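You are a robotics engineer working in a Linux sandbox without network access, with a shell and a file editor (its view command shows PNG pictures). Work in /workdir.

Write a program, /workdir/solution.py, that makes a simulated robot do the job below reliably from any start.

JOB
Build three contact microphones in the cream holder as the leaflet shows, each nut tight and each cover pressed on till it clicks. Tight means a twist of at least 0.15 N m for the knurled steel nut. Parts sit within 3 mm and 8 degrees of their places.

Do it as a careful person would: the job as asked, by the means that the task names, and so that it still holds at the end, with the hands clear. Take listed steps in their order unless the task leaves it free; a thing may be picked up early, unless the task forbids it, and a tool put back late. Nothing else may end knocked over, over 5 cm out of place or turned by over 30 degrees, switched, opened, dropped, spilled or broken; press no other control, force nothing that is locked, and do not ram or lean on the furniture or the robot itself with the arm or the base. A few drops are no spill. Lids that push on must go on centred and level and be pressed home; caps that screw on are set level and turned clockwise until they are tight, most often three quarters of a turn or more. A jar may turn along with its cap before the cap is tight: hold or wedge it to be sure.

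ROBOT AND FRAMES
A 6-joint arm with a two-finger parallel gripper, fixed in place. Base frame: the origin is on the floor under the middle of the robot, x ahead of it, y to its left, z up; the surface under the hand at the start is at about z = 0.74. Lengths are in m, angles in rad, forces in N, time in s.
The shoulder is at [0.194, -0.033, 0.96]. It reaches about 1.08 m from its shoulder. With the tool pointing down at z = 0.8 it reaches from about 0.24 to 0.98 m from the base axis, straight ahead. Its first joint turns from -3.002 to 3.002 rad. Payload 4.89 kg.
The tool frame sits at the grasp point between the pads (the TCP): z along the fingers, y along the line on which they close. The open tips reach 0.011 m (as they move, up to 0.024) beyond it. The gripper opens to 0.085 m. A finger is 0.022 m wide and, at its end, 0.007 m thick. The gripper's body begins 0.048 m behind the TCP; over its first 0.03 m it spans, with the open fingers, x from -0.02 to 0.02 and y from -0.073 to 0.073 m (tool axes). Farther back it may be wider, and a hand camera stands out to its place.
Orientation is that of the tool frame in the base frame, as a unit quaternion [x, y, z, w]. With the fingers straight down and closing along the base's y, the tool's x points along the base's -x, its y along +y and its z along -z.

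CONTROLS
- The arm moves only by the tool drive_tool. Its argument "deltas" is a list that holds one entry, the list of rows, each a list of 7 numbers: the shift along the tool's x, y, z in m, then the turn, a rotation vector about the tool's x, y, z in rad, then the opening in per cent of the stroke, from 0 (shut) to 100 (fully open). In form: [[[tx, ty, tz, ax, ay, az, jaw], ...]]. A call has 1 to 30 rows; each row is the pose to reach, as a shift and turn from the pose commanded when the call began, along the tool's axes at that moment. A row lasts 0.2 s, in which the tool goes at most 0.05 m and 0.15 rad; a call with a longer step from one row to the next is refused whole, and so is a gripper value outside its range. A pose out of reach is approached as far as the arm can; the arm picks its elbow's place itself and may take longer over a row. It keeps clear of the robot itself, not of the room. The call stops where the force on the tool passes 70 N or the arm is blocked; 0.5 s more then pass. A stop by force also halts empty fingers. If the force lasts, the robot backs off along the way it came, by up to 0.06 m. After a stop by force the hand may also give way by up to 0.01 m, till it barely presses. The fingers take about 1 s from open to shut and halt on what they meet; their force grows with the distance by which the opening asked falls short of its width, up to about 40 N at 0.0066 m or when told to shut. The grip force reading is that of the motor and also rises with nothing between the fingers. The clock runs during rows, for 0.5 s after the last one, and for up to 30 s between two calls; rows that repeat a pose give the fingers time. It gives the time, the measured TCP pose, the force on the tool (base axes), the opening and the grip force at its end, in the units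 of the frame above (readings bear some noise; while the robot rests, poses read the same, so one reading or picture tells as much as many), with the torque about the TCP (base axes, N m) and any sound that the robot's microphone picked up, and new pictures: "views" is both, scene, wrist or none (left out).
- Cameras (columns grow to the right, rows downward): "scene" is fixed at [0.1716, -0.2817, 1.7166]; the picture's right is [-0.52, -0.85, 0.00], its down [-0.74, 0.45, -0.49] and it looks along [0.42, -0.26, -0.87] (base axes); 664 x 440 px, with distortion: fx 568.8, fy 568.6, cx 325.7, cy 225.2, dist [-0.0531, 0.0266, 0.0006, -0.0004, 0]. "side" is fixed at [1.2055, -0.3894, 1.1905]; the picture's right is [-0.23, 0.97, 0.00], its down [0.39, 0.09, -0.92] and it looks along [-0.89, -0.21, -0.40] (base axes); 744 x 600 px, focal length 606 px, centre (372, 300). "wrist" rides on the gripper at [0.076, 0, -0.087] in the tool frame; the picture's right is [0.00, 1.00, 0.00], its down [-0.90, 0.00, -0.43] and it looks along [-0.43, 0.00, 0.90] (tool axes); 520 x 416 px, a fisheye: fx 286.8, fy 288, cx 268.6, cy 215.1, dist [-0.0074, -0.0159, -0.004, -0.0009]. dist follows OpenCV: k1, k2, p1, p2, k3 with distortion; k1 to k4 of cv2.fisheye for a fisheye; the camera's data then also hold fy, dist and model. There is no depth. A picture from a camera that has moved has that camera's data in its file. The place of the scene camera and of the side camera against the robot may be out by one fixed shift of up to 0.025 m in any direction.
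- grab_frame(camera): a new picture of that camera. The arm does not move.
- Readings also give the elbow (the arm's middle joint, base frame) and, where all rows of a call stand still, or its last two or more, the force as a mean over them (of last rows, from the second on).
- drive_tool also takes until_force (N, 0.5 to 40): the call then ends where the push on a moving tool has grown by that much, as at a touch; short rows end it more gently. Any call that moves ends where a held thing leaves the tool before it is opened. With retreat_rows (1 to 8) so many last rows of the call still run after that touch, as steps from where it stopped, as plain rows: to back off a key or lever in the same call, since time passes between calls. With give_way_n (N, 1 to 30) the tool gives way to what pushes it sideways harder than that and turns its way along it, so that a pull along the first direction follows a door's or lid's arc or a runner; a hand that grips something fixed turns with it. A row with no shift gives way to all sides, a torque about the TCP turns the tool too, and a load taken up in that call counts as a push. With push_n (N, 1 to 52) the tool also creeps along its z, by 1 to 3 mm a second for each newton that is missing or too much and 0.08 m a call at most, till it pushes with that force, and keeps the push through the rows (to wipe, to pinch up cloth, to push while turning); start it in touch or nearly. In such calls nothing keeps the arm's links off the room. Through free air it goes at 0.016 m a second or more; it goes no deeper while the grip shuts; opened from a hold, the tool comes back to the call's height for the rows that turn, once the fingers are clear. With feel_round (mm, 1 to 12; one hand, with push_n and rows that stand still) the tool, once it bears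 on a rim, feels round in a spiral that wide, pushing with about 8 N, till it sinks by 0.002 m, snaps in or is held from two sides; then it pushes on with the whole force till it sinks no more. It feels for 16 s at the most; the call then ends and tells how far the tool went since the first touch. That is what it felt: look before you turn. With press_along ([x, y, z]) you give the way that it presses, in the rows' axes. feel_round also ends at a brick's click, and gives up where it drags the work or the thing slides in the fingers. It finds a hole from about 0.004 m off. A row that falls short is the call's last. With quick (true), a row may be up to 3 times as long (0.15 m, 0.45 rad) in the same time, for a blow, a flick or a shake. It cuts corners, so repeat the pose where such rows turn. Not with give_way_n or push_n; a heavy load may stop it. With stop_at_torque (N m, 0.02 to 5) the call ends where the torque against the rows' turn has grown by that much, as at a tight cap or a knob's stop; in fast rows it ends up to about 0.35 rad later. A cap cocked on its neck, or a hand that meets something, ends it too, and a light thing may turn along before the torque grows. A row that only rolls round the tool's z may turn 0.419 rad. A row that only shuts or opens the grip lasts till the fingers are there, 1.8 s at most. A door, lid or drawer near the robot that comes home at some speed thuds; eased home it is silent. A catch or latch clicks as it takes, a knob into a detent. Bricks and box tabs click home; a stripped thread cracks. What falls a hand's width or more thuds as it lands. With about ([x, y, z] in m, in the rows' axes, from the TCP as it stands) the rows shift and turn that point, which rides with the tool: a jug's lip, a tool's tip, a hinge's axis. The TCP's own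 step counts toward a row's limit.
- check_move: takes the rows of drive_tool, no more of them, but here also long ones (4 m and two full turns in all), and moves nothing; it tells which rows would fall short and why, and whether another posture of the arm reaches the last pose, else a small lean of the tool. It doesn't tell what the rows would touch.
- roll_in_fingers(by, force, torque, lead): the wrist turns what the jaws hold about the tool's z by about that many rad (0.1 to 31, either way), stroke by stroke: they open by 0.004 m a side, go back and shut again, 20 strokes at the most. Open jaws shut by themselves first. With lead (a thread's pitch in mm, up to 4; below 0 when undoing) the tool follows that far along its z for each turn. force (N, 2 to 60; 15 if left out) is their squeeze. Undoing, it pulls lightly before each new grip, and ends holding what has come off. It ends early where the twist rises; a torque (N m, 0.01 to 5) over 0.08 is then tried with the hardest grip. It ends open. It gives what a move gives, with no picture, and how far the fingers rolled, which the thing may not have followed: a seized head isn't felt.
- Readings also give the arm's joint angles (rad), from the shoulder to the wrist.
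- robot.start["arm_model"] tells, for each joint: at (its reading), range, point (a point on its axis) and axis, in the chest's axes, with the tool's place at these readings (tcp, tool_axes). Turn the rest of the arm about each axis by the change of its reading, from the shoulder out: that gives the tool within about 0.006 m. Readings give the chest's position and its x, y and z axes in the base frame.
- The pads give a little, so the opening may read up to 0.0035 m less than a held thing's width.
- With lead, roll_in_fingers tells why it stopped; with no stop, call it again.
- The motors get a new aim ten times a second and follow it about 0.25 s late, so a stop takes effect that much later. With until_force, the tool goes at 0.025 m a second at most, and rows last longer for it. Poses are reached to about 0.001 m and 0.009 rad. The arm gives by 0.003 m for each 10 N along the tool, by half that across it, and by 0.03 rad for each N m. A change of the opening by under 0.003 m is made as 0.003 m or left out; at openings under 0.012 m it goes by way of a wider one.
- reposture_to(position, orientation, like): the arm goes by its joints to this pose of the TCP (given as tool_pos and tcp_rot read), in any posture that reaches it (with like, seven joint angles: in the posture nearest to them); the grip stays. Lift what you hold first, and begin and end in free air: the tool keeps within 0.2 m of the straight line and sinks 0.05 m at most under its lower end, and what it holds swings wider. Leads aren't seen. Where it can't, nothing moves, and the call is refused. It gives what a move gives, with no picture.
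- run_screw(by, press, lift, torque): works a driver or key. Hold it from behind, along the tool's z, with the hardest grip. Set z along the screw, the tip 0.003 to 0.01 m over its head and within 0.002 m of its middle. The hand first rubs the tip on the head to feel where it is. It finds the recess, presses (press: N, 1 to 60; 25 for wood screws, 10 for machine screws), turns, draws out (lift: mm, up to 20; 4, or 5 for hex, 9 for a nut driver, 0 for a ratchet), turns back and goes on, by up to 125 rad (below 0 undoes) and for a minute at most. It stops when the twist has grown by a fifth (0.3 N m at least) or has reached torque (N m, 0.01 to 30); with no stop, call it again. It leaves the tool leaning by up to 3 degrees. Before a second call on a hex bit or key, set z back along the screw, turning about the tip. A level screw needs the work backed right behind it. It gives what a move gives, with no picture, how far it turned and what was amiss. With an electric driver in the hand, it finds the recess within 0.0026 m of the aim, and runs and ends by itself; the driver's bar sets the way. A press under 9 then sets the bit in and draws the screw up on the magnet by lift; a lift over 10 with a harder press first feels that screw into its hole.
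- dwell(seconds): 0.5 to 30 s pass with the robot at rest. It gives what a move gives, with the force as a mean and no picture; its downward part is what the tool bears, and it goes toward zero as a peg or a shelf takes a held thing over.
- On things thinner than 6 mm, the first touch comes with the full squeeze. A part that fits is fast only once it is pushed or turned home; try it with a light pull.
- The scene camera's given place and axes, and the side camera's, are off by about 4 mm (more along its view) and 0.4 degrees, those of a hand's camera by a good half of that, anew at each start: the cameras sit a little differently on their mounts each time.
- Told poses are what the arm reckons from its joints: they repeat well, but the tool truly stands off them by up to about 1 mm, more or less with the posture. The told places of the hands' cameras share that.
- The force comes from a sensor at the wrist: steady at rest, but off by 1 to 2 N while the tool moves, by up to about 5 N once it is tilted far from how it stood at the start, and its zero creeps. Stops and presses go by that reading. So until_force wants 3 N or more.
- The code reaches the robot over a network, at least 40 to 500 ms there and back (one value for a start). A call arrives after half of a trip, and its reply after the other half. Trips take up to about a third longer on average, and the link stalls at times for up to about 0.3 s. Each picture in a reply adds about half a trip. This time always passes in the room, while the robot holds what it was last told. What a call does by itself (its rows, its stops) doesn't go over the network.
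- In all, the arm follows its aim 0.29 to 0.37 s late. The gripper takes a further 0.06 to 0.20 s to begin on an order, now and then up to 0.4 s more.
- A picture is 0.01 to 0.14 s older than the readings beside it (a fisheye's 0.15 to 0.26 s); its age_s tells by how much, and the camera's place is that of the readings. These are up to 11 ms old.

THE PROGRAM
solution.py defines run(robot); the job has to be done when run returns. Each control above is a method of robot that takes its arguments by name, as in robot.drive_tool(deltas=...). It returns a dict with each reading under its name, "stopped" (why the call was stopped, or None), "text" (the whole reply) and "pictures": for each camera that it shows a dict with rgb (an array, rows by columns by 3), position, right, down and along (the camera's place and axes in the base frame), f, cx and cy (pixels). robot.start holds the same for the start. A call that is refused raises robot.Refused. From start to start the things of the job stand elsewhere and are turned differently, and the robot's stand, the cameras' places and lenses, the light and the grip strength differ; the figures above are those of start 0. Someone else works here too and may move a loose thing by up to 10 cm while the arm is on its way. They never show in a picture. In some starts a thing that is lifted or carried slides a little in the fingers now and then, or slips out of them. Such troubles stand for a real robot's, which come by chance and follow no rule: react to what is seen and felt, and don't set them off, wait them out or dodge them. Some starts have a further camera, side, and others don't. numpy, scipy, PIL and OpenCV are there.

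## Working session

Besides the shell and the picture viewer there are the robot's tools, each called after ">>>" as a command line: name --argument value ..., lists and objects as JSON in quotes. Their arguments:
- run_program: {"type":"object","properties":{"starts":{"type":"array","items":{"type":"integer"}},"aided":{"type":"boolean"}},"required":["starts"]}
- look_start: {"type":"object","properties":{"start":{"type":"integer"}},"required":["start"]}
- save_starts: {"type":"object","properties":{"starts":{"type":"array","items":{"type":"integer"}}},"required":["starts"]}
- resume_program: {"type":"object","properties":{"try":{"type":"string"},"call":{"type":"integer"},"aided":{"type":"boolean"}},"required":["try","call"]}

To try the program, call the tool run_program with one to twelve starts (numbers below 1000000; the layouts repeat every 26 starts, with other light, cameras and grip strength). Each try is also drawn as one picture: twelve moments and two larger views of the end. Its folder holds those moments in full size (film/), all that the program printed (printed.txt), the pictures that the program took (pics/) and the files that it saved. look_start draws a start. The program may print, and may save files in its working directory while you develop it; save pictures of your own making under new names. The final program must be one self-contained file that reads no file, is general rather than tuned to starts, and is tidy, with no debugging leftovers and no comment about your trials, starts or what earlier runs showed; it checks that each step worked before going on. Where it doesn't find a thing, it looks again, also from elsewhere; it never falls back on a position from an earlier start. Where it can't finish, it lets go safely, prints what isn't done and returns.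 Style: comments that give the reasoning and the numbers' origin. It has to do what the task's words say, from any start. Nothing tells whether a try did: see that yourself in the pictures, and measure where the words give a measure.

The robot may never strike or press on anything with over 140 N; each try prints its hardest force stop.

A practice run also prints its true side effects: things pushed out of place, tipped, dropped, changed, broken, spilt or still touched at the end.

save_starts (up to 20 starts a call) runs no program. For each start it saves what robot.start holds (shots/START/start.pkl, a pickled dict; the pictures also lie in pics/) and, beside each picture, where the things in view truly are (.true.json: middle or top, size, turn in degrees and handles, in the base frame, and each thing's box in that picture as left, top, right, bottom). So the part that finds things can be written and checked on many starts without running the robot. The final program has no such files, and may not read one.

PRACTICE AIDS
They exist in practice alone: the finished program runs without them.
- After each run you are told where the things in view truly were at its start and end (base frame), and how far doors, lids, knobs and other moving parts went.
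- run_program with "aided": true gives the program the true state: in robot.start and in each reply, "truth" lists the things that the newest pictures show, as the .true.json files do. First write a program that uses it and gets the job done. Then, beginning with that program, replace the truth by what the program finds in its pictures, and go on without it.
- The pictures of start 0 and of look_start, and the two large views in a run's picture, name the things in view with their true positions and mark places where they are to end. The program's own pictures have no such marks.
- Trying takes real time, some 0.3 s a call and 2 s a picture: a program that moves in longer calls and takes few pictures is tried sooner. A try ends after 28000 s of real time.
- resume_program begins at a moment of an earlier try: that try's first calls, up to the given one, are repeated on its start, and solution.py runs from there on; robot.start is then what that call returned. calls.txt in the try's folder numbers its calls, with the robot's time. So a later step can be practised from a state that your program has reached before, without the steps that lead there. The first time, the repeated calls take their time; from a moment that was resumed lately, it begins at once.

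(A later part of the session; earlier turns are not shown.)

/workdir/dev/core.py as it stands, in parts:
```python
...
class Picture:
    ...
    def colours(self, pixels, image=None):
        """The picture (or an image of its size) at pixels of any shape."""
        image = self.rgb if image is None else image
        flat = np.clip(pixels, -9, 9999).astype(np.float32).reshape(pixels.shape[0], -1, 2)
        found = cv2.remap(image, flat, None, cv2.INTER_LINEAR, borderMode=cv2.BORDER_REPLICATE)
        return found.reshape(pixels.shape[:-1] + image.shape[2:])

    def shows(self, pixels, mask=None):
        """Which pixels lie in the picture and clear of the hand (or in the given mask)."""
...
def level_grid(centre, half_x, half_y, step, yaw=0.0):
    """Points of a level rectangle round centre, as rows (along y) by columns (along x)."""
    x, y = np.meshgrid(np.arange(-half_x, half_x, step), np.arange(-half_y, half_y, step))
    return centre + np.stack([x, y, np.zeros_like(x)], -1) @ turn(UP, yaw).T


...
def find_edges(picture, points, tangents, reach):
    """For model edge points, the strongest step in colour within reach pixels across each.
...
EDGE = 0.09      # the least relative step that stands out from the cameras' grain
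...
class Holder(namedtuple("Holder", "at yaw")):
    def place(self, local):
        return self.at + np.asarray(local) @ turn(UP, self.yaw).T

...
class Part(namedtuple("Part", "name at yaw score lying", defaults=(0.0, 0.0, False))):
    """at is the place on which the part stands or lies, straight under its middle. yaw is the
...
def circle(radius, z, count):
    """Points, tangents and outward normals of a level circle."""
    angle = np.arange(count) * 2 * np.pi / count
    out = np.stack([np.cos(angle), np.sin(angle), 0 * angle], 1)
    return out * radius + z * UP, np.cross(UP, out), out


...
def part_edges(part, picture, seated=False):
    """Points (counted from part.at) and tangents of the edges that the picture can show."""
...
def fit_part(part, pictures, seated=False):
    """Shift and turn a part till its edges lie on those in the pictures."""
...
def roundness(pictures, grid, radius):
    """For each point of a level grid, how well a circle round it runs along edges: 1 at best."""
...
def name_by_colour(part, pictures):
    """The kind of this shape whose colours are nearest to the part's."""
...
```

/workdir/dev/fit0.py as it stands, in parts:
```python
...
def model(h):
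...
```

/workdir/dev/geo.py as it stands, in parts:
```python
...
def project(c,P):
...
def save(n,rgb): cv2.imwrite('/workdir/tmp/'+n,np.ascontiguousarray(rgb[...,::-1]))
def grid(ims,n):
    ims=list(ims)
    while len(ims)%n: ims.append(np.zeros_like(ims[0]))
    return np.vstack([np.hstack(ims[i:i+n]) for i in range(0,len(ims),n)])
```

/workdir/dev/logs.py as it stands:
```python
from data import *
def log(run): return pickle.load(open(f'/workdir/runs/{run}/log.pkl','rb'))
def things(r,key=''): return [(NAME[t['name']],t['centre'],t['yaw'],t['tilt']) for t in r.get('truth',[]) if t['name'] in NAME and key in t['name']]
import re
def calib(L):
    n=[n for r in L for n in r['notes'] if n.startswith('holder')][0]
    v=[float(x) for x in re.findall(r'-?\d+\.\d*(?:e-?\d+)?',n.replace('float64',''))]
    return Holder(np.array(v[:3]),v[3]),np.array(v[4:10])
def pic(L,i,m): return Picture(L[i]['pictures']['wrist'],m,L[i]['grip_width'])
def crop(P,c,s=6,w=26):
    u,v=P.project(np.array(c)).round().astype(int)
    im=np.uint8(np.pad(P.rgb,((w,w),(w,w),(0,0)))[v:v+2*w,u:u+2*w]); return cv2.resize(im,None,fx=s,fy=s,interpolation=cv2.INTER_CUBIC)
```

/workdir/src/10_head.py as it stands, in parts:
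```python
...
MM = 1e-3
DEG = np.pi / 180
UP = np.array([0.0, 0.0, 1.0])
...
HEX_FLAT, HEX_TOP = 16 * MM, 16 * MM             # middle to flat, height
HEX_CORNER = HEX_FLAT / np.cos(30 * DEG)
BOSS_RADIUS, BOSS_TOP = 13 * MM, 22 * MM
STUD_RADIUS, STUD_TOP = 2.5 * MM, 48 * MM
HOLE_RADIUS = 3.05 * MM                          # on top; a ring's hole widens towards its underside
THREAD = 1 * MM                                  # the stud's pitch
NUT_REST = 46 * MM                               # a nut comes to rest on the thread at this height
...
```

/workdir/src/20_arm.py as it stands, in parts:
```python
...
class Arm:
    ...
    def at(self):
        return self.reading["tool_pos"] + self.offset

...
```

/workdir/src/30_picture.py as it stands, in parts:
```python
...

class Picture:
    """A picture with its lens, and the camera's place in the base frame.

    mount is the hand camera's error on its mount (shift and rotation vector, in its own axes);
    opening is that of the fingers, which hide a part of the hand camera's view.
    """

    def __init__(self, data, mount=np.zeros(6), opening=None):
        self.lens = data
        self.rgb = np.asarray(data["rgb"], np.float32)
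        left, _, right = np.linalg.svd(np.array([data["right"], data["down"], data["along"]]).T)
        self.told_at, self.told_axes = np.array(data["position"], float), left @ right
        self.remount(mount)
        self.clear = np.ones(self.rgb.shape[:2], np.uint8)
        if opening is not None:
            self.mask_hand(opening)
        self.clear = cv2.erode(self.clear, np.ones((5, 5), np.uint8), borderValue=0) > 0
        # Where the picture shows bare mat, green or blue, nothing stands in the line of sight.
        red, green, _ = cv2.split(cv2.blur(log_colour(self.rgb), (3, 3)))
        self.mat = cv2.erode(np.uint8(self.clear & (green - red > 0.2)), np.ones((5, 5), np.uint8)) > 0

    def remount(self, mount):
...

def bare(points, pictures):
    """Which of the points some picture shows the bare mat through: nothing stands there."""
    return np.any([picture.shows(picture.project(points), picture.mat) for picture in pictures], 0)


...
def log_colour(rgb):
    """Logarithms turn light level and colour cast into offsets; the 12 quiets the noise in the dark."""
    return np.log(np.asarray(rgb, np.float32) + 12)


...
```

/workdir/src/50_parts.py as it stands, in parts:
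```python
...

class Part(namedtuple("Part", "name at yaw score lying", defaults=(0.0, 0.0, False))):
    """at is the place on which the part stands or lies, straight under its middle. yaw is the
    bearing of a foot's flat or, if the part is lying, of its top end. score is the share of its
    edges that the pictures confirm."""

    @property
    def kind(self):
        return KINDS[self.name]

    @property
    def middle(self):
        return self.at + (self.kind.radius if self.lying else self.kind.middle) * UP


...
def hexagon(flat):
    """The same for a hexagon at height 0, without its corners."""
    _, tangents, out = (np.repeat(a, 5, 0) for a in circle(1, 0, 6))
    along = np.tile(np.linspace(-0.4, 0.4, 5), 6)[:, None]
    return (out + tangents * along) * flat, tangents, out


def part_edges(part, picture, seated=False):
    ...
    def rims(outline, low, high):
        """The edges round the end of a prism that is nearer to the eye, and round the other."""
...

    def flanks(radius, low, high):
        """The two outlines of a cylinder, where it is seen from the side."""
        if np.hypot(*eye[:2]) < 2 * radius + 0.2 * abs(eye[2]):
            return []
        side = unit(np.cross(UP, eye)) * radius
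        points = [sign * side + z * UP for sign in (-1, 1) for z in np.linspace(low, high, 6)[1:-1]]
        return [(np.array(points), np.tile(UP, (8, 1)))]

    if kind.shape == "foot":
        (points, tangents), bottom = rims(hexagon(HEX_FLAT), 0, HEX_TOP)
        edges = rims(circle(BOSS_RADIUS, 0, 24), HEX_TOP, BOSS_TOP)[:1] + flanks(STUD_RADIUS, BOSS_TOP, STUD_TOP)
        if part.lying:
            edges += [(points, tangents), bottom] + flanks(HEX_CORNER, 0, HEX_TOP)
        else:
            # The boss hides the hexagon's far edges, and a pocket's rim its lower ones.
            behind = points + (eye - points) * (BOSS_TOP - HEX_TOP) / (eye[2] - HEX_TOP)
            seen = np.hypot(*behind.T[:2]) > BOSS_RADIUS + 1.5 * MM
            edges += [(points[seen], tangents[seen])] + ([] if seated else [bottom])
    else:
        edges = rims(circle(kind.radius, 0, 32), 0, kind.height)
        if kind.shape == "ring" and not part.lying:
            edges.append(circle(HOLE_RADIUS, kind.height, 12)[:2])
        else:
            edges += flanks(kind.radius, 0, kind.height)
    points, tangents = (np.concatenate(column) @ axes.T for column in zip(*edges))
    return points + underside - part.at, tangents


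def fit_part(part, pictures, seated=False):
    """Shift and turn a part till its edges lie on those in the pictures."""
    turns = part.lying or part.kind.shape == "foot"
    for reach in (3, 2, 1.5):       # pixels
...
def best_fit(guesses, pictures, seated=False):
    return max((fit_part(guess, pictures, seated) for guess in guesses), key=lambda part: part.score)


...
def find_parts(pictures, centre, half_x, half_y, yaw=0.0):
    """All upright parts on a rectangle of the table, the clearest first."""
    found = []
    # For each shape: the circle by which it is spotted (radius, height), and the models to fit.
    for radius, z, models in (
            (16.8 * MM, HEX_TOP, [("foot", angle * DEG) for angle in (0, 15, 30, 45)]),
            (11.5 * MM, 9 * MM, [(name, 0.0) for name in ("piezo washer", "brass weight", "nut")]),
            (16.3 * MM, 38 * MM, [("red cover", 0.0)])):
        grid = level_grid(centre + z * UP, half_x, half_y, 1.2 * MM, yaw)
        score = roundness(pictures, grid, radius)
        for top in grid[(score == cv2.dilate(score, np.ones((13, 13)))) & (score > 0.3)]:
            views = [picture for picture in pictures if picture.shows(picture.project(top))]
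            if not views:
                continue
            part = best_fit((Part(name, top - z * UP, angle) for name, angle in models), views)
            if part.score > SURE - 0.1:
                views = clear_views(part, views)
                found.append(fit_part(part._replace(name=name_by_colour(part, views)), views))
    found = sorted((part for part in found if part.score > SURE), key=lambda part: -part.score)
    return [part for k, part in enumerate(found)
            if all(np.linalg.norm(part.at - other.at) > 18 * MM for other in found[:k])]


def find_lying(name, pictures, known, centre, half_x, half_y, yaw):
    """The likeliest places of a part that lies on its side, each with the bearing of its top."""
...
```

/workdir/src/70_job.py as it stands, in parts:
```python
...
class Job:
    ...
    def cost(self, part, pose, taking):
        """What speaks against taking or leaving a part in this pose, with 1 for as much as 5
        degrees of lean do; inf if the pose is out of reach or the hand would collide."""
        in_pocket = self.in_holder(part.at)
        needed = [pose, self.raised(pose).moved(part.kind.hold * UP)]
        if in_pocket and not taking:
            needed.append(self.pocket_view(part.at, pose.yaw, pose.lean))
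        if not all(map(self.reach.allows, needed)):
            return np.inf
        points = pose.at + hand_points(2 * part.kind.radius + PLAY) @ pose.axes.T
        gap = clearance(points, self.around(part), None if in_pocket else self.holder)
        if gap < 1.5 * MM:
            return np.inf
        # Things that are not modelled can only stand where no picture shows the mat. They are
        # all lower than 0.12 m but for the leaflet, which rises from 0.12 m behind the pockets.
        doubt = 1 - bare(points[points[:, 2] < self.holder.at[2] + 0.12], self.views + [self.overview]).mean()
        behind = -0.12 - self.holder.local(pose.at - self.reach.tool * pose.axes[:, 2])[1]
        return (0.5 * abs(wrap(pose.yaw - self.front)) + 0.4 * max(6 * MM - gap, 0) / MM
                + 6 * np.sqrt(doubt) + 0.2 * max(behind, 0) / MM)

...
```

```bash
cd /workdir && cat > dev/story.py <<'E'
import sys
from logs import *
for run in sys.argv[1:]:
    L=log(run); known=set(); print(run)
    for i,r in enumerate(L):
        for n,c,y,t in things(r):
            key=(n,tuple(c),round(t/3))
            if key not in known:
                known.add(key)
                if i>14 and c[2]<.772: print('      T',i,n,c,y,t)
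        for n in r['notes']:
            if not n.startswith(('parts',' seen','holder')): print(i,n[:190])
E
./py dev/story.py 015_start2
```

```text
015_start2
14 TEST nut [ 0.4466 -0.5547  0.7394] (np.float64(1.132963547698762), 1)
14 tip nut False (array([ 0.435, -0.561,  0.765]), 390, -50) 85
15  look 1.0 [0.4 0.3 0. ] []
      T 18 nut [0.447, -0.555, 0.745] -160.0 0
18  grip 0.0248 19.7 [1.2, 0.4, -0.7] 3.4
18  aside [ 0.577 -0.601  0.739] 420 35
      T 19 nut [0.578, -0.601, 0.76] 177.0 85
      T 20 nut [0.578, -0.601, 0.753] 164.0 89
      T 22 nut [0.575, -0.599, 0.752] 151.0 90
28  lying [([0.574, -0.599, 0.739], 61, 0.77), ([0.574, -0.599, 0.739], 61, 0.76), ([0.709, -0.937, 0.739], 5, 0.66), ([0.703, -0.928, 0.739], 5, 0.54), ([0.708, -0.615, 0.739], 36, 0.5)]
30  fallen [ 0.5743 -0.5989  0.7394] 62 0.76
30 tip nut True (array([ 0.58 , -0.589,  0.768]), 62, 35) -75
31  look 0.94 [ 0.2 -0.5  0. ] []
34  grip 0.0248 20.2 [-0.9, 0.0, -0.1] 3.4
34  aside [ 0.577 -0.631  0.739] 420 -40
      T 35 nut [0.577, -0.631, 0.761] -138.0 15
      T 36 nut [0.577, -0.631, 0.75] -138.0 15
      T 38 nut [0.577, -0.632, 0.744] -137.0 0
45 recover nut [ 0.5761 -0.6313  0.7394] 1.0 3.38 3.55
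45 DONE nut 15
45 TEST red cover [ 0.2406 -0.8131  0.7394] (np.float64(3.38195602473944), 0)
45 tip red cover False (array([ 0.253, -0.81 ,  0.775]), 195, -50) 85
46  look 0.98 [-0.1 -0.7  0. ] []
49  grip 0.0329 19.6 [-0.9, -0.4, -1.2] 3.4
49  aside [ 0.517 -0.601  0.739] 180 35
      T 51 red cover [0.517, -0.601, 0.758] 26.0 85
      T 53 red cover [0.516, -0.599, 0.757] 89.0 90
59  lying [([0.516, -0.598, 0.739], -1, 0.82), ([0.712, -0.603, 0.739], 68, 0.49), ([0.439, -0.922, 0.739], 1, 0.44), ([0.74, -0.919, 0.739], 2, 0.4), ([0.74, -0.918, 0.739], 3, 0.38)]
61  fallen [ 0.5164 -0.5983  0.7394] -1 0.66
61 tip red cover True (array([ 0.529, -0.599,  0.771]), 179, -40) 75
62  look 0.85 [-0.3 -0.4  0. ] []
65  grip 0.0332 20.1 [-0.3, -0.5, -0.2] 3.4
65  aside [ 0.367 -0.66   0.739] 90 35
      T 68 red cover [0.368, -0.661, 0.762] 82.0 165
      T 69 red cover [0.368, -0.66, 0.762] 82.0 165
      T 70 red cover [0.368, -0.653, 0.759] 86.0 180
76  lying [([0.712, -0.602, 0.739], 64, 0.47), ([0.441, -0.926, 0.739], -1, 0.47), ([0.441, -0.926, 0.739], -2, 0.45), ([0.403, -0.924, 0.739], -1, 0.39), ([0.403, -0.924, 0.739], 0, 0.39)]
78  fallen [ 0.7115 -0.6026  0.7394] 64 0.18
80  fallen [ 0.4408 -0.9276  0.7394] -1 0.24
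82  fallen [ 0.4416 -0.9272  0.7394] -2 0.23
82 DONE red cover 14
82 TEST foot [ 0.4738 -0.6106  0.7394] (np.float64(0.9459629366262158), 2)
82 tip foot False (array([ 0.486, -0.61 ,  0.771]), 182, -50) 85
83  look 0.81 [-0.4 -0.3  0. ] []
      T 86 foot [0.474, -0.612, 0.764] 152.0 0
86  grip 0.0319 20.3 [-0.3, -0.6, -0.8] 3.4
86  aside [ 0.517 -0.601  0.739] 180 35
      T 87 foot [0.504, -0.601, 0.768] 99.0 85
      T 88 foot [0.504, -0.602, 0.76] 98.0 85
      T 89 foot [0.504, -0.602, 0.761] 99.0 85
      T 90 foot [0.503, -0.596, 0.758] 91.0 90
      T 91 foot [0.503, -0.593, 0.756] 1.0 90
96  lying [([0.515, -0.592, 0.739], 181, 0.53), ([0.708, -0.609, 0.739], 65, 0.35), ([0.725, -0.617, 0.739], 68, 0.33), ([0.428, -0.926, 0.739], 148, 0.28), ([0.422, -0.926, 0.739], 146, 0.26)]
98  fallen [ 0.5151 -0.5921  0.7394] 181 0.31
98 DONE foot 13
98 TEST piezo washer [ 0.5586 -0.5351  0.7394] (np.float64(0.13089969389957457), 1)
98 tip piezo washer False (array([ 0.555, -0.548,  0.765]), 435, -50) 85
99  look 1.0 [-0.3  0.   0. ] []
      T 102 piezo washer [0.558, -0.536, 0.744] -37.0 0
102  grip 0.022 19.3 [1.4, 0.4, -0.7] 3.41
102  aside [ 0.487 -0.631  0.739] 360 35
      T 103 piezo washer [0.488, -0.631, 0.76] -92.0 85
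      T 104 foot [0.504, -0.591, 0.756] 2.0 90
      T 104 piezo washer [0.488, -0.631, 0.752] -92.0 85
      T 105 piezo washer [0.487, -0.631, 0.752] -92.0 85
      T 106 foot [0.506, -0.586, 0.756] -25.0 90
      T 106 piezo washer [0.488, -0.628, 0.751] -90.0 90
      T 107 foot [0.506, -0.585, 0.756] 2.0 90
112  lying [([0.488, -0.628, 0.739], 0, 0.89), ([0.709, -0.941, 0.739], 176, 0.62), ([0.708, -0.939, 0.739], 178, 0.59), ([0.707, -0.911, 0.739], -25, 0.47), ([0.532, -0.797, 0.739], 9, 0.45)]
114  fallen [ 0.4878 -0.628   0.7394] 1 0.89
114 tip piezo washer True (array([ 0.501, -0.628,  0.766]), 181, -40) 75
115  look 0.86 [0.  0.2 0. ] []
118  grip 0.0229 19.8 [-0.6, -0.3, -0.5] 3.41
118  aside [ 0.457 -0.57   0.739] 180 35
      T 119 piezo washer [0.458, -0.571, 0.76] -125.0 15
      T 120 piezo washer [0.457, -0.571, 0.749] -125.0 15
      T 122 piezo washer [0.455, -0.571, 0.744] -127.0 0
129 recover piezo washer [ 0.4546 -0.5705  0.7394] 1.0 3.35 3.56
129 DONE piezo washer 13
129 TEST black weight [ 0.3676 -0.5364  0.7394] (np.float64(0.2617993877991496), 0)
129 tip black weight False (array([ 0.374, -0.548,  0.765]), 120, -50) 85
130  look 0.87 [-0.3  0.2  0. ] []
      T 133 black weight [0.367, -0.536, 0.745] -98.0 1
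133  grip 0.022 19.5 [0.5, 0.1, -0.5] 3.48
133  aside [ 0.487 -0.631  0.739] 360 35
      T 135 black weight [0.488, -0.631, 0.76] 98.0 85
      T 136 black weight [0.488, -0.631, 0.752] 97.0 86
      T 138 black weight [0.489, -0.628, 0.751] 91.0 90
144  lying [([0.489, -0.627, 0.739], 0, 0.91), ([0.489, -0.627, 0.739], 0, 0.91), ([0.709, -0.941, 0.739], 175, 0.59), ([0.719, -0.587, 0.739], 73, 0.57), ([0.497, -0.591, 0.739], 91, 0.44)]
146  fallen [ 0.4884 -0.6272  0.7394] -1 0.67
146 tip black weight True (array([ 0.502, -0.627,  0.766]), 179, -40) 75
147  look 0.81 [-0.3 -0.2  0. ] []
150  grip 0.0229 20.0 [-0.7, 0.5, 2.3] 3.48
150  aside [ 0.487 -0.631  0.739] 360 35
      T 152 black weight [0.487, -0.631, 0.761] -55.0 15
      T 153 black weight [0.487, -0.631, 0.75] -55.0 15
      T 155 black weight [0.487, -0.631, 0.745] -54.0 0
162 recover black weight [ 0.4862 -0.6308  0.7394] 0.89 3.45 3.63
162 DONE black weight 13
162 TEST blue cover [ 0.2117 -0.6922  0.7394] (np.float64(0.9162978572970233), 0)
162 tip blue cover False (array([ 0.224, -0.689,  0.775]), 195, -50) 85
163  look 0.94 [-0.4 -0.6  0. ] []
      T 166 blue cover [0.212, -0.694, 0.759] -74.0 0
166  grip 0.0332 19.3 [-0.9, -0.2, -0.9] 3.48
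166  aside [ 0.397 -0.57   0.739] 90 35
      T 169 blue cover [0.398, -0.571, 0.758] -180.0 85
      T 171 blue cover [0.401, -0.57, 0.757] 180.0 90
177  lying [([0.712, -0.603, 0.739], 63, 0.47), ([0.752, -0.919, 0.739], 1, 0.37), ([0.752, -0.919, 0.739], 1, 0.35), ([0.752, -0.919, 0.739], 0, 0.35), ([0.502, -0.928, 0.739], -2, 0.33)]
179  fallen [ 0.7119 -0.6026  0.7394] 64 0.19
182  fallen [ 0.7522 -0.9191  0.7394] 1 0.0
184  fallen [ 0.7522 -0.9191  0.7394] 1 0.0
184 DONE blue cover 12
```

```bash
cd /workdir && ./py dev/story.py 015_start7 | grep -v "^      T.* 85$\| grip \| look " | cut -c1-170; cat > dev/tmp1.py <<'E'
from logs import *
import geo
L=log('015_start2'); h,m=calib(L)
ims=[]
def add(lo,hi,c):
    for i in range(lo,hi+1):
        if 'wrist' in (L[i].get('pictures') or {}):
            P=pic(L,i,m)
            if P.shows(P.project(np.array(c))): ims.append(crop(P,c,2,45))
add(71,76,(0.368,-0.653,0.759)); add(91,98,(0.506,-0.59,0.756)); add(172,177,(0.401,-0.57,0.757))
geo.save('lying.png',geo.grid(ims,7))
E
./py dev/tmp1.py
```

```text
015_start7
14 TEST nut [ 0.3632 -0.56    0.7401] (np.float64(0.2725162107020638), 0)
14 tip nut False (array([ 0.363, -0.573,  0.765]), 90, -50) 85
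      T 18 nut [0.363, -0.56, 0.745] -35.0 0
18  aside [ 0.508 -0.601  0.74 ] 180 35
      T 21 nut [0.508, -0.602, 0.752] 89.0 89
      T 23 nut [0.506, -0.602, 0.752] 90.0 90
29  lying [([0.506, -0.602, 0.74], 179, 0.85), ([0.253, -0.943, 0.74], 182, 0.42), ([0.786, -0.626, 0.74], 107, 0.41), ([0.252, -0.972, 0.74], 1, 0.39), ([0.333, -0.797, 
31  fallen [ 0.5065 -0.602   0.7401] 180 0.9
31 tip nut True (array([ 0.495, -0.602,  0.769]), 180, 35) -75
35  aside [ 0.538 -0.601  0.74 ] 390 -40
      T 37 nut [0.538, -0.601, 0.76] -95.0 15
      T 38 nut [0.538, -0.601, 0.749] -95.0 15
      T 40 nut [0.538, -0.603, 0.744] -91.0 0
47 recover nut [ 0.5378 -0.603   0.7401] 1.0 3.44 3.37
47 tip nut False (array([ 0.531, -0.614,  0.765]), 420, -50) 85
      T 51 nut [0.538, -0.603, 0.745] -89.0 1
51  aside [ 0.508 -0.601  0.74 ] 180 35
      T 56 nut [0.507, -0.604, 0.752] 91.0 90
62  lying [([0.506, -0.605, 0.74], 180, 0.71), ([0.506, -0.605, 0.74], 180, 0.71), ([0.506, -0.605, 0.74], 180, 0.7), ([0.766, -0.622, 0.74], 67, 0.47), ([0.684, -0.952, 
64  fallen [ 0.5067 -0.6043  0.7401] 181 0.76
64 tip nut True (array([ 0.52 , -0.604,  0.768]), 541, -40) 75
      T 68 nut [0.507, -0.605, 0.752] 91.0 90
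68  aside [ 0.538 -0.601  0.74 ] 390 35
      T 70 nut [0.538, -0.602, 0.76] 12.0 165
      T 71 nut [0.538, -0.601, 0.749] 12.0 165
      T 73 nut [0.539, -0.601, 0.744] 12.0 180
80 recover nut [ 0.5389 -0.6005  0.7401] 1.0 3.85 3.29
80 tip nut False (array([ 0.532, -0.612,  0.765]), 420, -50) 85
      T 84 nut [0.539, -0.601, 0.745] 13.0 180
84  aside [ 0.508 -0.601  0.74 ] 180 35
      T 86 nut [0.508, -0.601, 0.761] 95.0 95
      T 87 nut [0.508, -0.601, 0.752] 92.0 91
      T 88 nut [0.508, -0.601, 0.753] 92.0 91
      T 89 nut [0.507, -0.603, 0.752] 90.0 90
95  lying [([0.507, -0.603, 0.74], -1, 0.78), ([0.667, -0.915, 0.74], 18, 0.43), ([0.813, -0.604, 0.74], 17, 0.43), ([0.252, -0.973, 0.74], 3, 0.4), ([0.333, -0.798, 0.74
97  fallen [ 0.5073 -0.6032  0.7401] 1 0.78
97 tip nut True (array([ 0.521, -0.603,  0.768]), 181, -40) 75
101  aside [ 0.538 -0.601  0.74 ] 390 35
      T 106 nut [0.539, -0.601, 0.744] -95.0 0
113 recover nut [ 0.5394 -0.6003  0.7401] 1.0 3.52 3.7
113 DONE nut 15
113 TEST red cover [ 0.2694 -0.7576  0.7401] (np.float64(1.6615943641022384), 0)
113 tip red cover False (array([ 0.28 , -0.751,  0.776]), 210, -50) 85
      T 118 red cover [0.269, -0.758, 0.759] -146.0 0
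118  aside [ 0.418 -0.601  0.74 ] 390 35
      T 120 blue cover [0.447, -0.582, 0.759] -57.0 0
      T 121 red cover [0.416, -0.602, 0.765] 30.0 36
      T 121 blue cover [0.449, -0.581, 0.759] -57.0 0
      T 123 red cover [0.402, -0.61, 0.759] 30.0 0
130 recover red cover [ 0.4024 -0.6094  0.7401] 0.98 0.0 3.69
130 DONE red cover 15
130 TEST foot [ 0.6976 -0.5856  0.7401] (np.float64(1.0465073561082334), 1)
130 tip foot False (array([ 0.686, -0.589,  0.772]), 378, -50) 85
      T 131 red cover [0.373, -0.542, 0.759] 29.0 0
      T 134 foot [0.698, -0.584, 0.764] 168.0 0
134  aside [ 0.508 -0.571  0.74 ] 180 35
      T 139 foot [0.494, -0.576, 0.758] -91.0 90
      T 140 foot [0.494, -0.58, 0.756] -91.0 90
145  lying [([0.507, -0.58, 0.74], 178, 0.46), ([0.753, -0.608, 0.74], 54, 0.33), ([0.803, -0.602, 0.74], 259, 0.3), ([0.464, -0.898, 0.74], 24, 0.3), ([0.783, -0.617, 0.
147  fallen [ 0.5068 -0.5799  0.7401] 180 0.35
147 DONE foot 14
147 TEST piezo washer [ 0.5998 -0.5828  0.7401] (np.float64(0.26179938779915), 1)
147 tip piezo washer False (array([ 0.593, -0.594,  0.765]), 420, -50) 85
151  aside [ 0.448 -0.571  0.74 ] 180 35
      T 153 foot [0.495, -0.58, 0.756] -91.0 90
      T 153 blue cover [0.454, -0.58, 0.759] -52.0 0
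159  lying [([0.772, -0.691, 0.74], 58, 0.46), ([0.772, -0.691, 0.74], 58, 0.44), ([0.821, -0.607, 0.74], -1, 0.41), ([0.817, -0.606, 0.74], 5, 0.4), ([0.582, -0.798, 0.7
162  fallen [ 0.7714 -0.6898  0.7401] 61 0.23
166  fallen [ 0.7722 -0.6899  0.7401] 57 0.25
168  fallen [ 0.8203 -0.6065  0.7401] 6 0.04
168 DONE piezo washer 13
168 TEST black weight [ 0.69   -0.5281  0.7401] (np.float64(0.9976619944952696), 0)
168 tip black weight False (array([ 0.683, -0.539,  0.765]), 420, -50) 85
172  aside [ 0.508 -0.631  0.74 ] 420 35
      T 176 foot [0.494, -0.579, 0.756] -91.0 90
      T 176 black weight [0.509, -0.63, 0.751] 149.0 90
      T 176 blue cover [0.453, -0.579, 0.759] -50.0 0
      T 177 foot [0.494, -0.577, 0.756] -92.0 90
182  lying [([0.51, -0.63, 0.74], 59, 0.85), ([0.332, -0.798, 0.74], 8, 0.43), ([0.756, -0.614, 0.74], 44, 0.4), ([0.581, -0.798, 0.74], 10, 0.4), ([0.673, -0.911, 0.74],
184  fallen [ 0.5098 -0.6298  0.7401] 59 0.86
184 tip black weight True (array([ 0.516, -0.62 ,  0.768]), 59, 35) -75
      T 188 black weight [0.51, -0.63, 0.751] 148.0 90
188  aside [ 0.388 -0.631  0.74 ] 420 -40
      T 189 black weight [0.388, -0.631, 0.76] -139.0 15
      T 190 black weight [0.388, -0.631, 0.75] -139.0 15
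      T 192 black weight [0.387, -0.632, 0.745] -138.0 0
199 recover black weight [ 0.3873 -0.6315  0.7401] 0.86 3.46 3.54
199 DONE black weight 13
199 TEST blue cover [ 0.4525 -0.5794  0.7401] (np.float64(0.14095229572047513), 0)
199 tip blue cover False (array([ 0.452, -0.592,  0.776]), 90, -50) 85
      T 202 foot [0.493, -0.577, 0.756] -94.0 92
203  aside [ 0.478 -0.631  0.74 ] 390 35
      T 204 piezo washer [0.471, -0.564, 0.751] 93.0 90
204 SOUND ['heard: thud']
      T 207 blue cover [0.48, -0.636, 0.757] -60.0 90
213  lying [([0.577, -0.878, 0.74], 12, 0.41), ([0.765, -0.968, 0.74], 88, 0.4), ([0.791, -0.609, 0.74], 81, 0.39), ([0.764, -0.599, 0.74], 64, 0.36), ([0.764, -0.968, 0.
216  fallen [ 0.5777 -0.8788  0.7401] 17 0.32
216 TROUBLE a place on the bench is out of reach
```

View /workdir/tmp/lying.png

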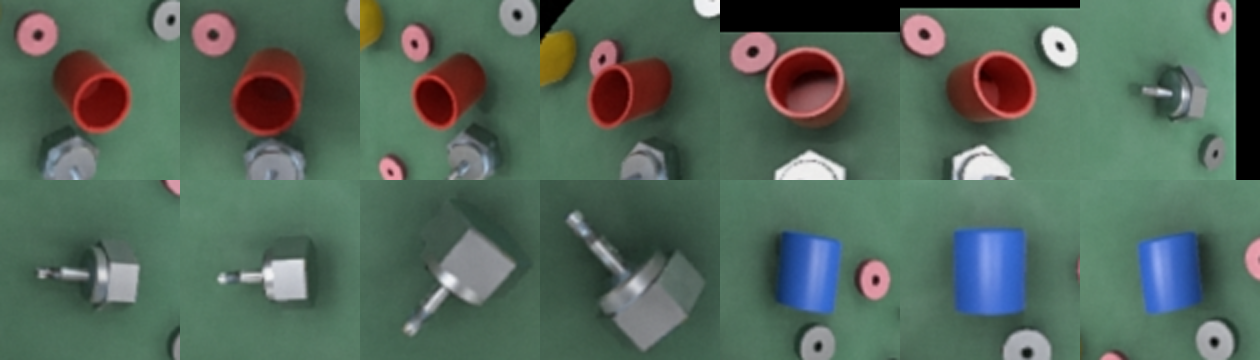

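```bash
cd /workdir && cat > dev/tmp1.py <<'E'
from logs import *
import geo
L=log('015_start2'); h,m=calib(L)
V=[pic(L,i,m) for i in range(71,77)]
c=np.array((0.368,-0.6525,h.at[2]))
grid=level_grid(c+38*MM*UP,.02,.02,1.2*MM)
for r in (14,14.5,15,15.5,16.3):
    s=roundness(V,grid,r*MM); print(r,s.max().round(2),grid.reshape(-1,3)[s.argmax()])
p=fit_part(Part('red cover',c),V); print(p,name_by_colour(p,V),[round(fit_part(p,[v]).score,2) for v in V])
ims=[]
def over(P,part,s=5,w=45):
    cc=part.middle; u,v=P.project(cc).round().astype(int); im=crop(P,cc,s,w).copy()
    pts,t=part_edges(part,P); px,n,hh=find_edges(P,part.at+pts,t,1.5)
    for q,e,a in zip(P.project(part.at+pts),px,hh):
        cv2.circle(im,tuple(np.int32((q-(u-w,v-w)+.5)*s)),2,(0,255,0) if a>EDGE and np.linalg.norm(q-e)<.8 else (255,255,0),-1)
    return im
ims+=[over(V[k],p) for k in (0,1,4)]
F=Part('foot',np.array((0.5151,-0.5921,h.at[2])),np.pi,0,True)
for i in (92,97,98):
    P=pic(L,i,m); f=fit_part(F,[P]); print(f); ims.append(over(P,f,5 if i==92 else 3,45 if i==92 else 75))
geo.save('lying.png',geo.grid(ims,3))
E
./py dev/tmp1.py
```

```text
14 0.93 [ 0.3672 -0.6521  0.7774]
14.5 0.92 [ 0.3672 -0.6521  0.7774]
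15 0.89 [ 0.3672 -0.6533  0.7774]
15.5 0.87 [ 0.366  -0.6533  0.7774]
16.3 0.83 [ 0.366  -0.6533  0.7774]
Part(name='red cover', at=array([ 0.3665, -0.6529,  0.7394]), yaw=np.float64(0.0), score=np.float64(0.504950495049505), lying=False) red cover [np.float64(0.48), np.float64(0.57), np.float64(0.55), np.float64(0.62), np.float64(0.66), np.float64(0.58)]
Part(name='foot', at=array([ 0.515 , -0.5921,  0.7394]), yaw=np.float64(3.14128135689985), score=np.float64(0.5375), lying=True)
Part(name='foot', at=array([ 0.5151, -0.5919,  0.7394]), yaw=np.float64(3.1438187264460966), score=np.float64(0.29411764705882354), lying=True)
Part(name='foot', at=array([ 0.5149, -0.5922,  0.7394]), yaw=np.float64(3.1678964397327154), score=np.float64(0.32941176470588235), lying=True)
```

View /workdir/tmp/lying.png

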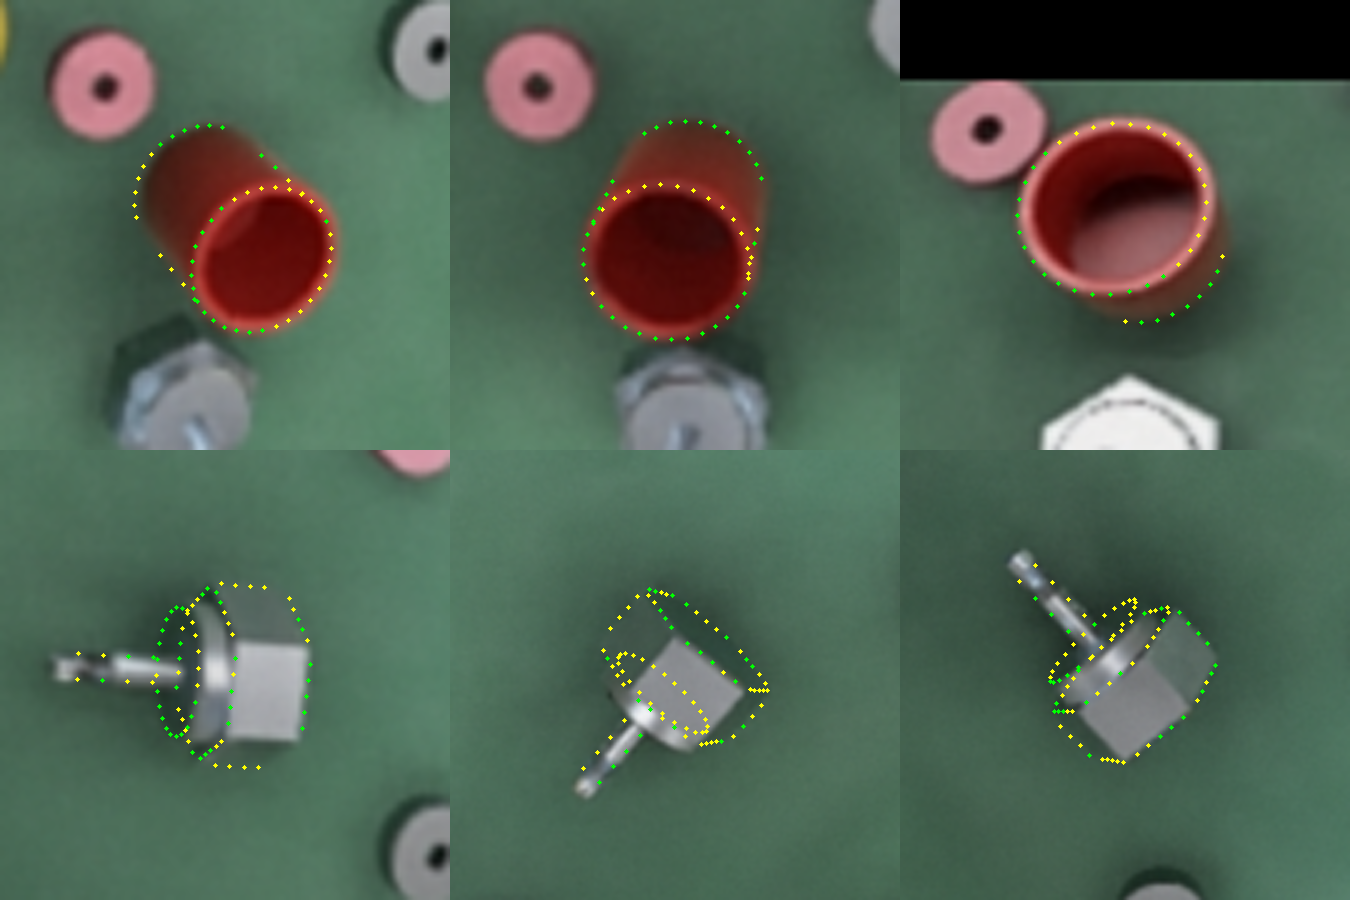

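```bash
cd /workdir && python3 - <<'E'
def sub(f,a,b):
    s=open(f).read(); assert s.count(a)==1,(f,a,s.count(a)); open(f,'w').write(s.replace(a,b))
H='src/10_head.py';P='src/30_picture.py';Q='src/50_parts.py';J='src/70_job.py'
sub(H,'''THREAD = 1''','''MOUTH_RADIUS = 14.2 * MM                         # of a cover
THREAD = 1''')
sub(P,'''        # Where the picture shows bare mat, green or blue, nothing stands in the line of sight.
        red, green, _ = cv2.split(cv2.blur(log_colour(self.rgb), (3, 3)))
        self.mat = cv2.erode(np.uint8(self.clear & (green - red > 0.2)), np.ones((5, 5), np.uint8)) > 0
''','''        # Where the picture shows a bare mat, nothing stands in the line of sight. This bench's
        # mat is green; the next one's is blue, and is not told from a blue cover.
        red, green, blue = cv2.split(cv2.blur(log_colour(self.rgb), (3, 3)))
        self.any_mat = shrunk(self.clear & (green - red > 0.2))
        self.own_mat = shrunk(self.clear & (green - red > 0.2) & (green - blue > -0.1))
''')
sub(P,'''        self.clear = cv2.erode(self.clear, np.ones((5, 5), np.uint8), borderValue=0) > 0
''','''        self.clear = shrunk(self.clear)
''')
sub(P,'''class Picture:
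''','''def shrunk(mask):
    """A mask without the two pixels along its border, which blur mixes with what lies outside."""
    return cv2.erode(np.uint8(mask), np.ones((5, 5), np.uint8), borderValue=0) > 0


class Picture:
''')
sub(P,'''def bare(points, pictures):
    """Which of the points some picture shows the bare mat through: nothing stands there."""
    return np.any([picture.shows(picture.project(points), picture.mat) for picture in pictures], 0)
''','''def bare(points, pictures, any_mat=False):
    """Which of the points some picture shows the bare mat through: nothing stands there."""
    return np.any([picture.shows(picture.project(points), picture.any_mat if any_mat else picture.own_mat)
                   for picture in pictures], 0)
''')
sub(J,'self.views + [self.overview]).mean()','self.views + [self.overview], True).mean()')
sub(Q,'''"name at yaw score lying", defaults=(0.0, 0.0, False))):''','''"name at yaw lying upturned score", defaults=(0.0, False, False, 0.0))):''')
s=open(Q).read()
a=s.index('    if kind.shape == "foot":\n        (points, tangents), bottom'); b=s.index('    points, tangents = (np.concatenate(column)')
s=s[:a]+'''    if kind.shape == "foot":
        (points, tangents), bottom = rims(hexagon(HEX_FLAT), 0, HEX_TOP)
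        edges = rims(circle(BOSS_RADIUS, 0, 24), HEX_TOP, BOSS_TOP)[:1]
        if part.lying:
            # It lies on a flat, with its x downward. Only its upper half shows, the top flat best.
            edges = [(p[p[:, 0] < 0], t[p[:, 0] < 0]) for p, t in edges + [(points, tangents), bottom]]
            edges += lines([(-HEX_FLAT, side * HEX_CORNER / 2, 0) for side in (-1, 1)], 0, HEX_TOP)
        else:
            # The boss hides the hexagon's far edges, and a pocket's rim its lower ones.
            behind = points + (eye - points) * (BOSS_TOP - HEX_TOP) / (eye[2] - HEX_TOP)
            seen = np.hypot(*behind.T[:2]) > BOSS_RADIUS + 1.5 * MM
            edges += [(points[seen], tangents[seen])] + ([] if seated else [bottom])
        edges += flanks(STUD_RADIUS, BOSS_TOP, STUD_TOP)
    else:
        edges = rims(circle(kind.radius, 0, 32), 0, kind.height)
        if kind.shape == "ring" and not part.lying:
            edges.append(circle(HOLE_RADIUS, kind.height, 12)[:2])
        else:
            edges += flanks(kind.radius, 0, kind.height)
        if part.upturned:
            # A cover's dark mouth outdoes the edge 2 mm beside it.
            edges[0] = circle(MOUTH_RADIUS, kind.height, 32)[:2]
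'''+s[b:]
s=s.replace('''    def flanks(radius, low, high):''','''    def lines(starts, low, high):
        """Edges that run along the part's axis."""
        points = [start + z * UP for start in starts for z in np.linspace(low, high, 6)[1:-1]]
        return [(np.array(points), np.tile(UP, (len(points), 1)))]

    def flanks(radius, low, high):''')
s=s.replace('''        points = [sign * side + z * UP for sign in (-1, 1) for z in np.linspace(low, high, 6)[1:-1]]
        return [(np.array(points), np.tile(UP, (8, 1)))]
''','''        return lines([side, -side], low, high)
''')
s=s.replace('''    """All upright parts on a rectangle''','''    """All standing parts on a rectangle''')
s=s.replace('''(16.8 * MM, HEX_TOP, [("foot", angle * DEG) for angle in (0, 15, 30, 45)]),
            (11.5 * MM, 9 * MM, [(name, 0.0) for name in ("piezo washer", "brass weight", "nut")]),
            (16.3 * MM, 38 * MM, [("red cover", 0.0)])):''','''(16.8 * MM, HEX_TOP, [Part("foot", centre, angle * DEG) for angle in (0, 15, 30, 45)]),
            (11.5 * MM, 9 * MM, [Part(name, centre) for name in ("piezo washer", "brass weight", "nut")]),
            (16.3 * MM, 38 * MM, [Part("red cover", centre, upturned=way) for way in (False, True)])):''')
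s=s.replace('''best_fit((Part(name, top - z * UP, angle) for name, angle in models), views)''','''best_fit((model._replace(at=top - z * UP) for model in models), views)''')
open(Q,'w').write(s)
E
cat > dev/tmp1.py <<'E'
from logs import *
import geo
def survey(run,last):
    L=log(run); h,m=calib(L); idx=[i for i in range(last,0,-1) if 'wrist' in (L[i].get('pictures') or {})][:6]
    return L,h,m,[pic(L,i,m) for i in idx]
for run,last,name,close in (('015_start2',76,'red cover',()),('015_start2',96,'foot',(97,98)),('015_start2',177,'blue cover',()),('015_start7',145,'foot',(146,147)),('015_start7',213,'blue cover',()),('015_start7',213,'piezo washer',()),('015_start2',28,'nut',(29,30))):
    L,h,m,V=survey(run,last); b=(h.place((0,.11,0)),.36,.28,h.yaw)
    K=find_parts(V,*b); print(run,last,len(K),[(p.name,p.at.round(4),p.upturned,round(p.score,2)) for p in K if 'cover' in p.name])
    F=find_lying(name,V,K,h.place((0,.15,0)),.36,.23,h.yaw); print('   ',name,[(p.at.round(3),round(p.yaw/DEG),round(p.score,2)) for p in F[:4]])
    if close: print('   ',fit_part(F[0],[pic(L,i,m) for i in close]))
E
./py dev/tmp1.py; ls dev; sed -n 1,40p dev/data.py
```

```text
015_start2 76 15 [('yellow cover', array([ 0.2892, -0.6077,  0.7394]), False, np.float64(0.98)), ('red cover', array([ 0.3673, -0.6522,  0.7394]), True, np.float64(0.92)), ('blue cover', array([ 0.2118, -0.6923,  0.7394]), False, np.float64(0.91))]
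    red cover [(array([ 0.342, -0.769,  0.739]), -1, np.float64(0.34)), (array([ 0.342, -0.769,  0.739]), 0, np.float64(0.33)), (array([ 0.343, -0.769,  0.739]), 0, np.float64(0.33)), (array([ 0.471, -0.769,  0.739]), 1, np.float64(0.32))]
015_start2 96 14 [('yellow cover', array([ 0.2892, -0.6075,  0.7394]), False, np.float64(0.99)), ('red cover', array([ 0.3674, -0.6522,  0.7394]), True, np.float64(0.93)), ('blue cover', array([ 0.2117, -0.6921,  0.7394]), False, np.float64(0.88))]
    foot [(array([ 0.515, -0.592,  0.739]), 179, np.float64(0.63)), (array([ 0.517, -0.795,  0.739]), 262, np.float64(0.26)), (array([ 0.498, -0.81 ,  0.739]), 16, np.float64(0.26)), (array([ 0.304, -0.797,  0.739]), 285, np.float64(0.24))]
    Part(name='foot', at=array([ 0.5151, -0.5922,  0.7394]), yaw=np.float64(3.145191236369808), lying=True, upturned=False, score=np.float64(0.4396551724137931))
015_start2 177 13 [('yellow cover', array([ 0.2892, -0.6075,  0.7394]), False, np.float64(1.0)), ('red cover', array([ 0.3673, -0.652 ,  0.7394]), True, np.float64(0.96))]
    blue cover [(array([ 0.4  , -0.57 ,  0.739]), 90, np.float64(0.91)), (array([ 0.4  , -0.57 ,  0.739]), 90, np.float64(0.9)), (array([ 0.372, -0.769,  0.739]), 0, np.float64(0.32)), (array([ 0.372, -0.769,  0.739]), 0, np.float64(0.32))]
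015_start7 145 14 [('blue cover', array([ 0.4496, -0.5806,  0.7401]), False, np.float64(0.92)), ('yellow cover', array([ 0.3378, -0.6916,  0.7401]), False, np.float64(0.87)), ('red cover', array([ 0.3737, -0.5423,  0.7401]), False, np.float64(0.85))]
    foot [(array([ 0.578, -0.868,  0.74 ]), 23, np.float64(0.27)), (array([ 0.499, -0.586,  0.74 ]), 25, np.float64(0.26)), (array([ 0.551, -0.815,  0.74 ]), 26, np.float64(0.26)), (array([ 0.354, -0.793,  0.74 ]), 272, np.float64(0.25))]
    Part(name='foot', at=array([ 0.5767, -0.867 ,  0.7401]), yaw=np.float64(0.5940963946117231), lying=True, upturned=False, score=np.float64(0.25))
015_start7 213 12 [('red cover', array([ 0.3736, -0.5423,  0.7401]), False, np.float64(0.91)), ('yellow cover', array([ 0.3379, -0.6914,  0.7401]), False, np.float64(0.85))]
    blue cover [(array([ 0.479, -0.636,  0.74 ]), 30, np.float64(0.86)), (array([ 0.479, -0.636,  0.74 ]), 30, np.float64(0.85)), (array([ 0.479, -0.636,  0.74 ]), 30, np.float64(0.85)), (array([ 0.588, -0.876,  0.74 ]), 12, np.float64(0.33))]
015_start7 213 12 [('red cover', array([ 0.3736, -0.5423,  0.7401]), False, np.float64(0.91)), ('yellow cover', array([ 0.3379, -0.6914,  0.7401]), False, np.float64(0.85))]
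    piezo washer [(array([ 0.471, -0.564,  0.74 ]), 183, np.float64(0.91)), (array([ 0.471, -0.564,  0.74 ]), 182, np.float64(0.91)), (array([ 0.471, -0.564,  0.74 ]), 182, np.float64(0.9)), (array([ 0.335, -0.798,  0.74 ]), 3, np.float64(0.42))]
015_start2 28 14 [('yellow cover', array([ 0.2892, -0.6076,  0.7394]), False, np.float64(0.95)), ('red cover', array([ 0.2409, -0.813 ,  0.7394]), False, np.float64(0.94)), ('blue cover', array([ 0.2117, -0.6922,  0.7394]), False, np.float64(0.91))]
    nut [(array([ 0.574, -0.599,  0.739]), 61, np.float64(0.76)), (array([ 0.479, -0.76 ,  0.739]), 94, np.float64(0.43)), (array([ 0.479, -0.76 ,  0.739]), 92, np.float64(0.4)), (array([ 0.531, -0.798,  0.739]), 9, np.float64(0.4))]
    Part(name='nut', at=array([ 0.5743, -0.5988,  0.7394]), yaw=np.float64(1.0776319648776713), lying=True, upturned=False, score=np.float64(0.7619047619047619))
base.py
bias.py
cal0.pkl
camat.py
core.py
data.py
ev.py
fit0.py
fit1.py
flipview.py
gather.py
geo.py
harness.py
held0.py
heldstat.py
hole.py
hole0.py
inhand.py
l3.py
logs.py
plantest.py
story.py
stress.py
t15.py
tiptest.py
tmp1.py
import sys,glob,pickle,os
sys.path.insert(0,'/workdir/dev')
from geo import save,grid
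import importlib, core
from core import *
np.set_printoptions(precision=4,suppress=True,linewidth=200)
NAME={'microphone foot':'foot','pink piezo washer':'piezo washer','knurled steel nut':'nut','red microphone cover':'red cover','blue microphone cover':'blue cover','yellow microphone cover':'yellow cover','black weight':'black weight','purple weight':'purple weight','brass weight':'brass weight'}
def runs(): return sorted(glob.glob('/workdir/runs/009_*')+glob.glob('/workdir/runs/010_*')+[],key=lambda s:int(s.split('start')[1]))
def load(run):
    L=pickle.load(open(run+'/log.pkl','rb'))
    T={}
    for r in L:
        for t in r.get('truth',[]):
            if t['name'] in NAME: T[t['name'],tuple(t['centre'])]=(NAME[t['name']],np.array(t['centre']),t['yaw'])
    c=run+'/cal.pkl'
    if not os.path.exists(c):
        P=[Picture(r['pictures']['wrist'],opening=r['grip_width']) for r in L if r['tag'].startswith(('survey','cal'))]
        _,h=spot_holder(P[4],P[4].at*(1,1,0)+(0,-.09,TABLE_Z),0.2)
        floor=[r for r in L if r['tag']=='touch'][0]['tool_pos'][2]-fingertip(0)
        h,m,s=calibrate(P[3:],h,np.zeros(6),floor)
        pickle.dump((tuple(h),m),open(c,'wb'))
    h,m=pickle.load(open(c,'rb'))
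    pics=[(r['tag'],Picture(r['pictures']['wrist'],m,r['grip_width'])) for r in L[1:] if 'wrist' in (r.get('pictures') or {})]
    return Holder(*h),pics,list(T.values()),L[0]
```

```bash
cd /workdir && cat > dev/tmp2.py <<'E'
from logs import *
import geo
def survey(run,last):
    L=log(run); h,m=calib(L); idx=[i for i in range(last,0,-1) if 'wrist' in (L[i].get('pictures') or {})][:6]
    return L,h,m,[pic(L,i,m) for i in idx]
ims=[]
for run,last,c in (('015_start2',96,(0.515,-0.592)),('015_start7',145,(0.507,-0.58)),('015_start7',182,(0.507,-0.578))):
    L,h,m,V=survey(run,last)
    g=level_grid(np.r_[c,h.at[2]+.016],.07,.07,.5*MM)
    ims.append(np.uint8(np.dstack([~bare(g,V)*255]*3)))
    for v in V[:3]+V[4:5]: ims.append(np.uint8(v.colours(v.project(g))))
geo.save('lying.png',geo.grid(ims,5))
E
./py dev/tmp2.py
```

```text
(no output)
```

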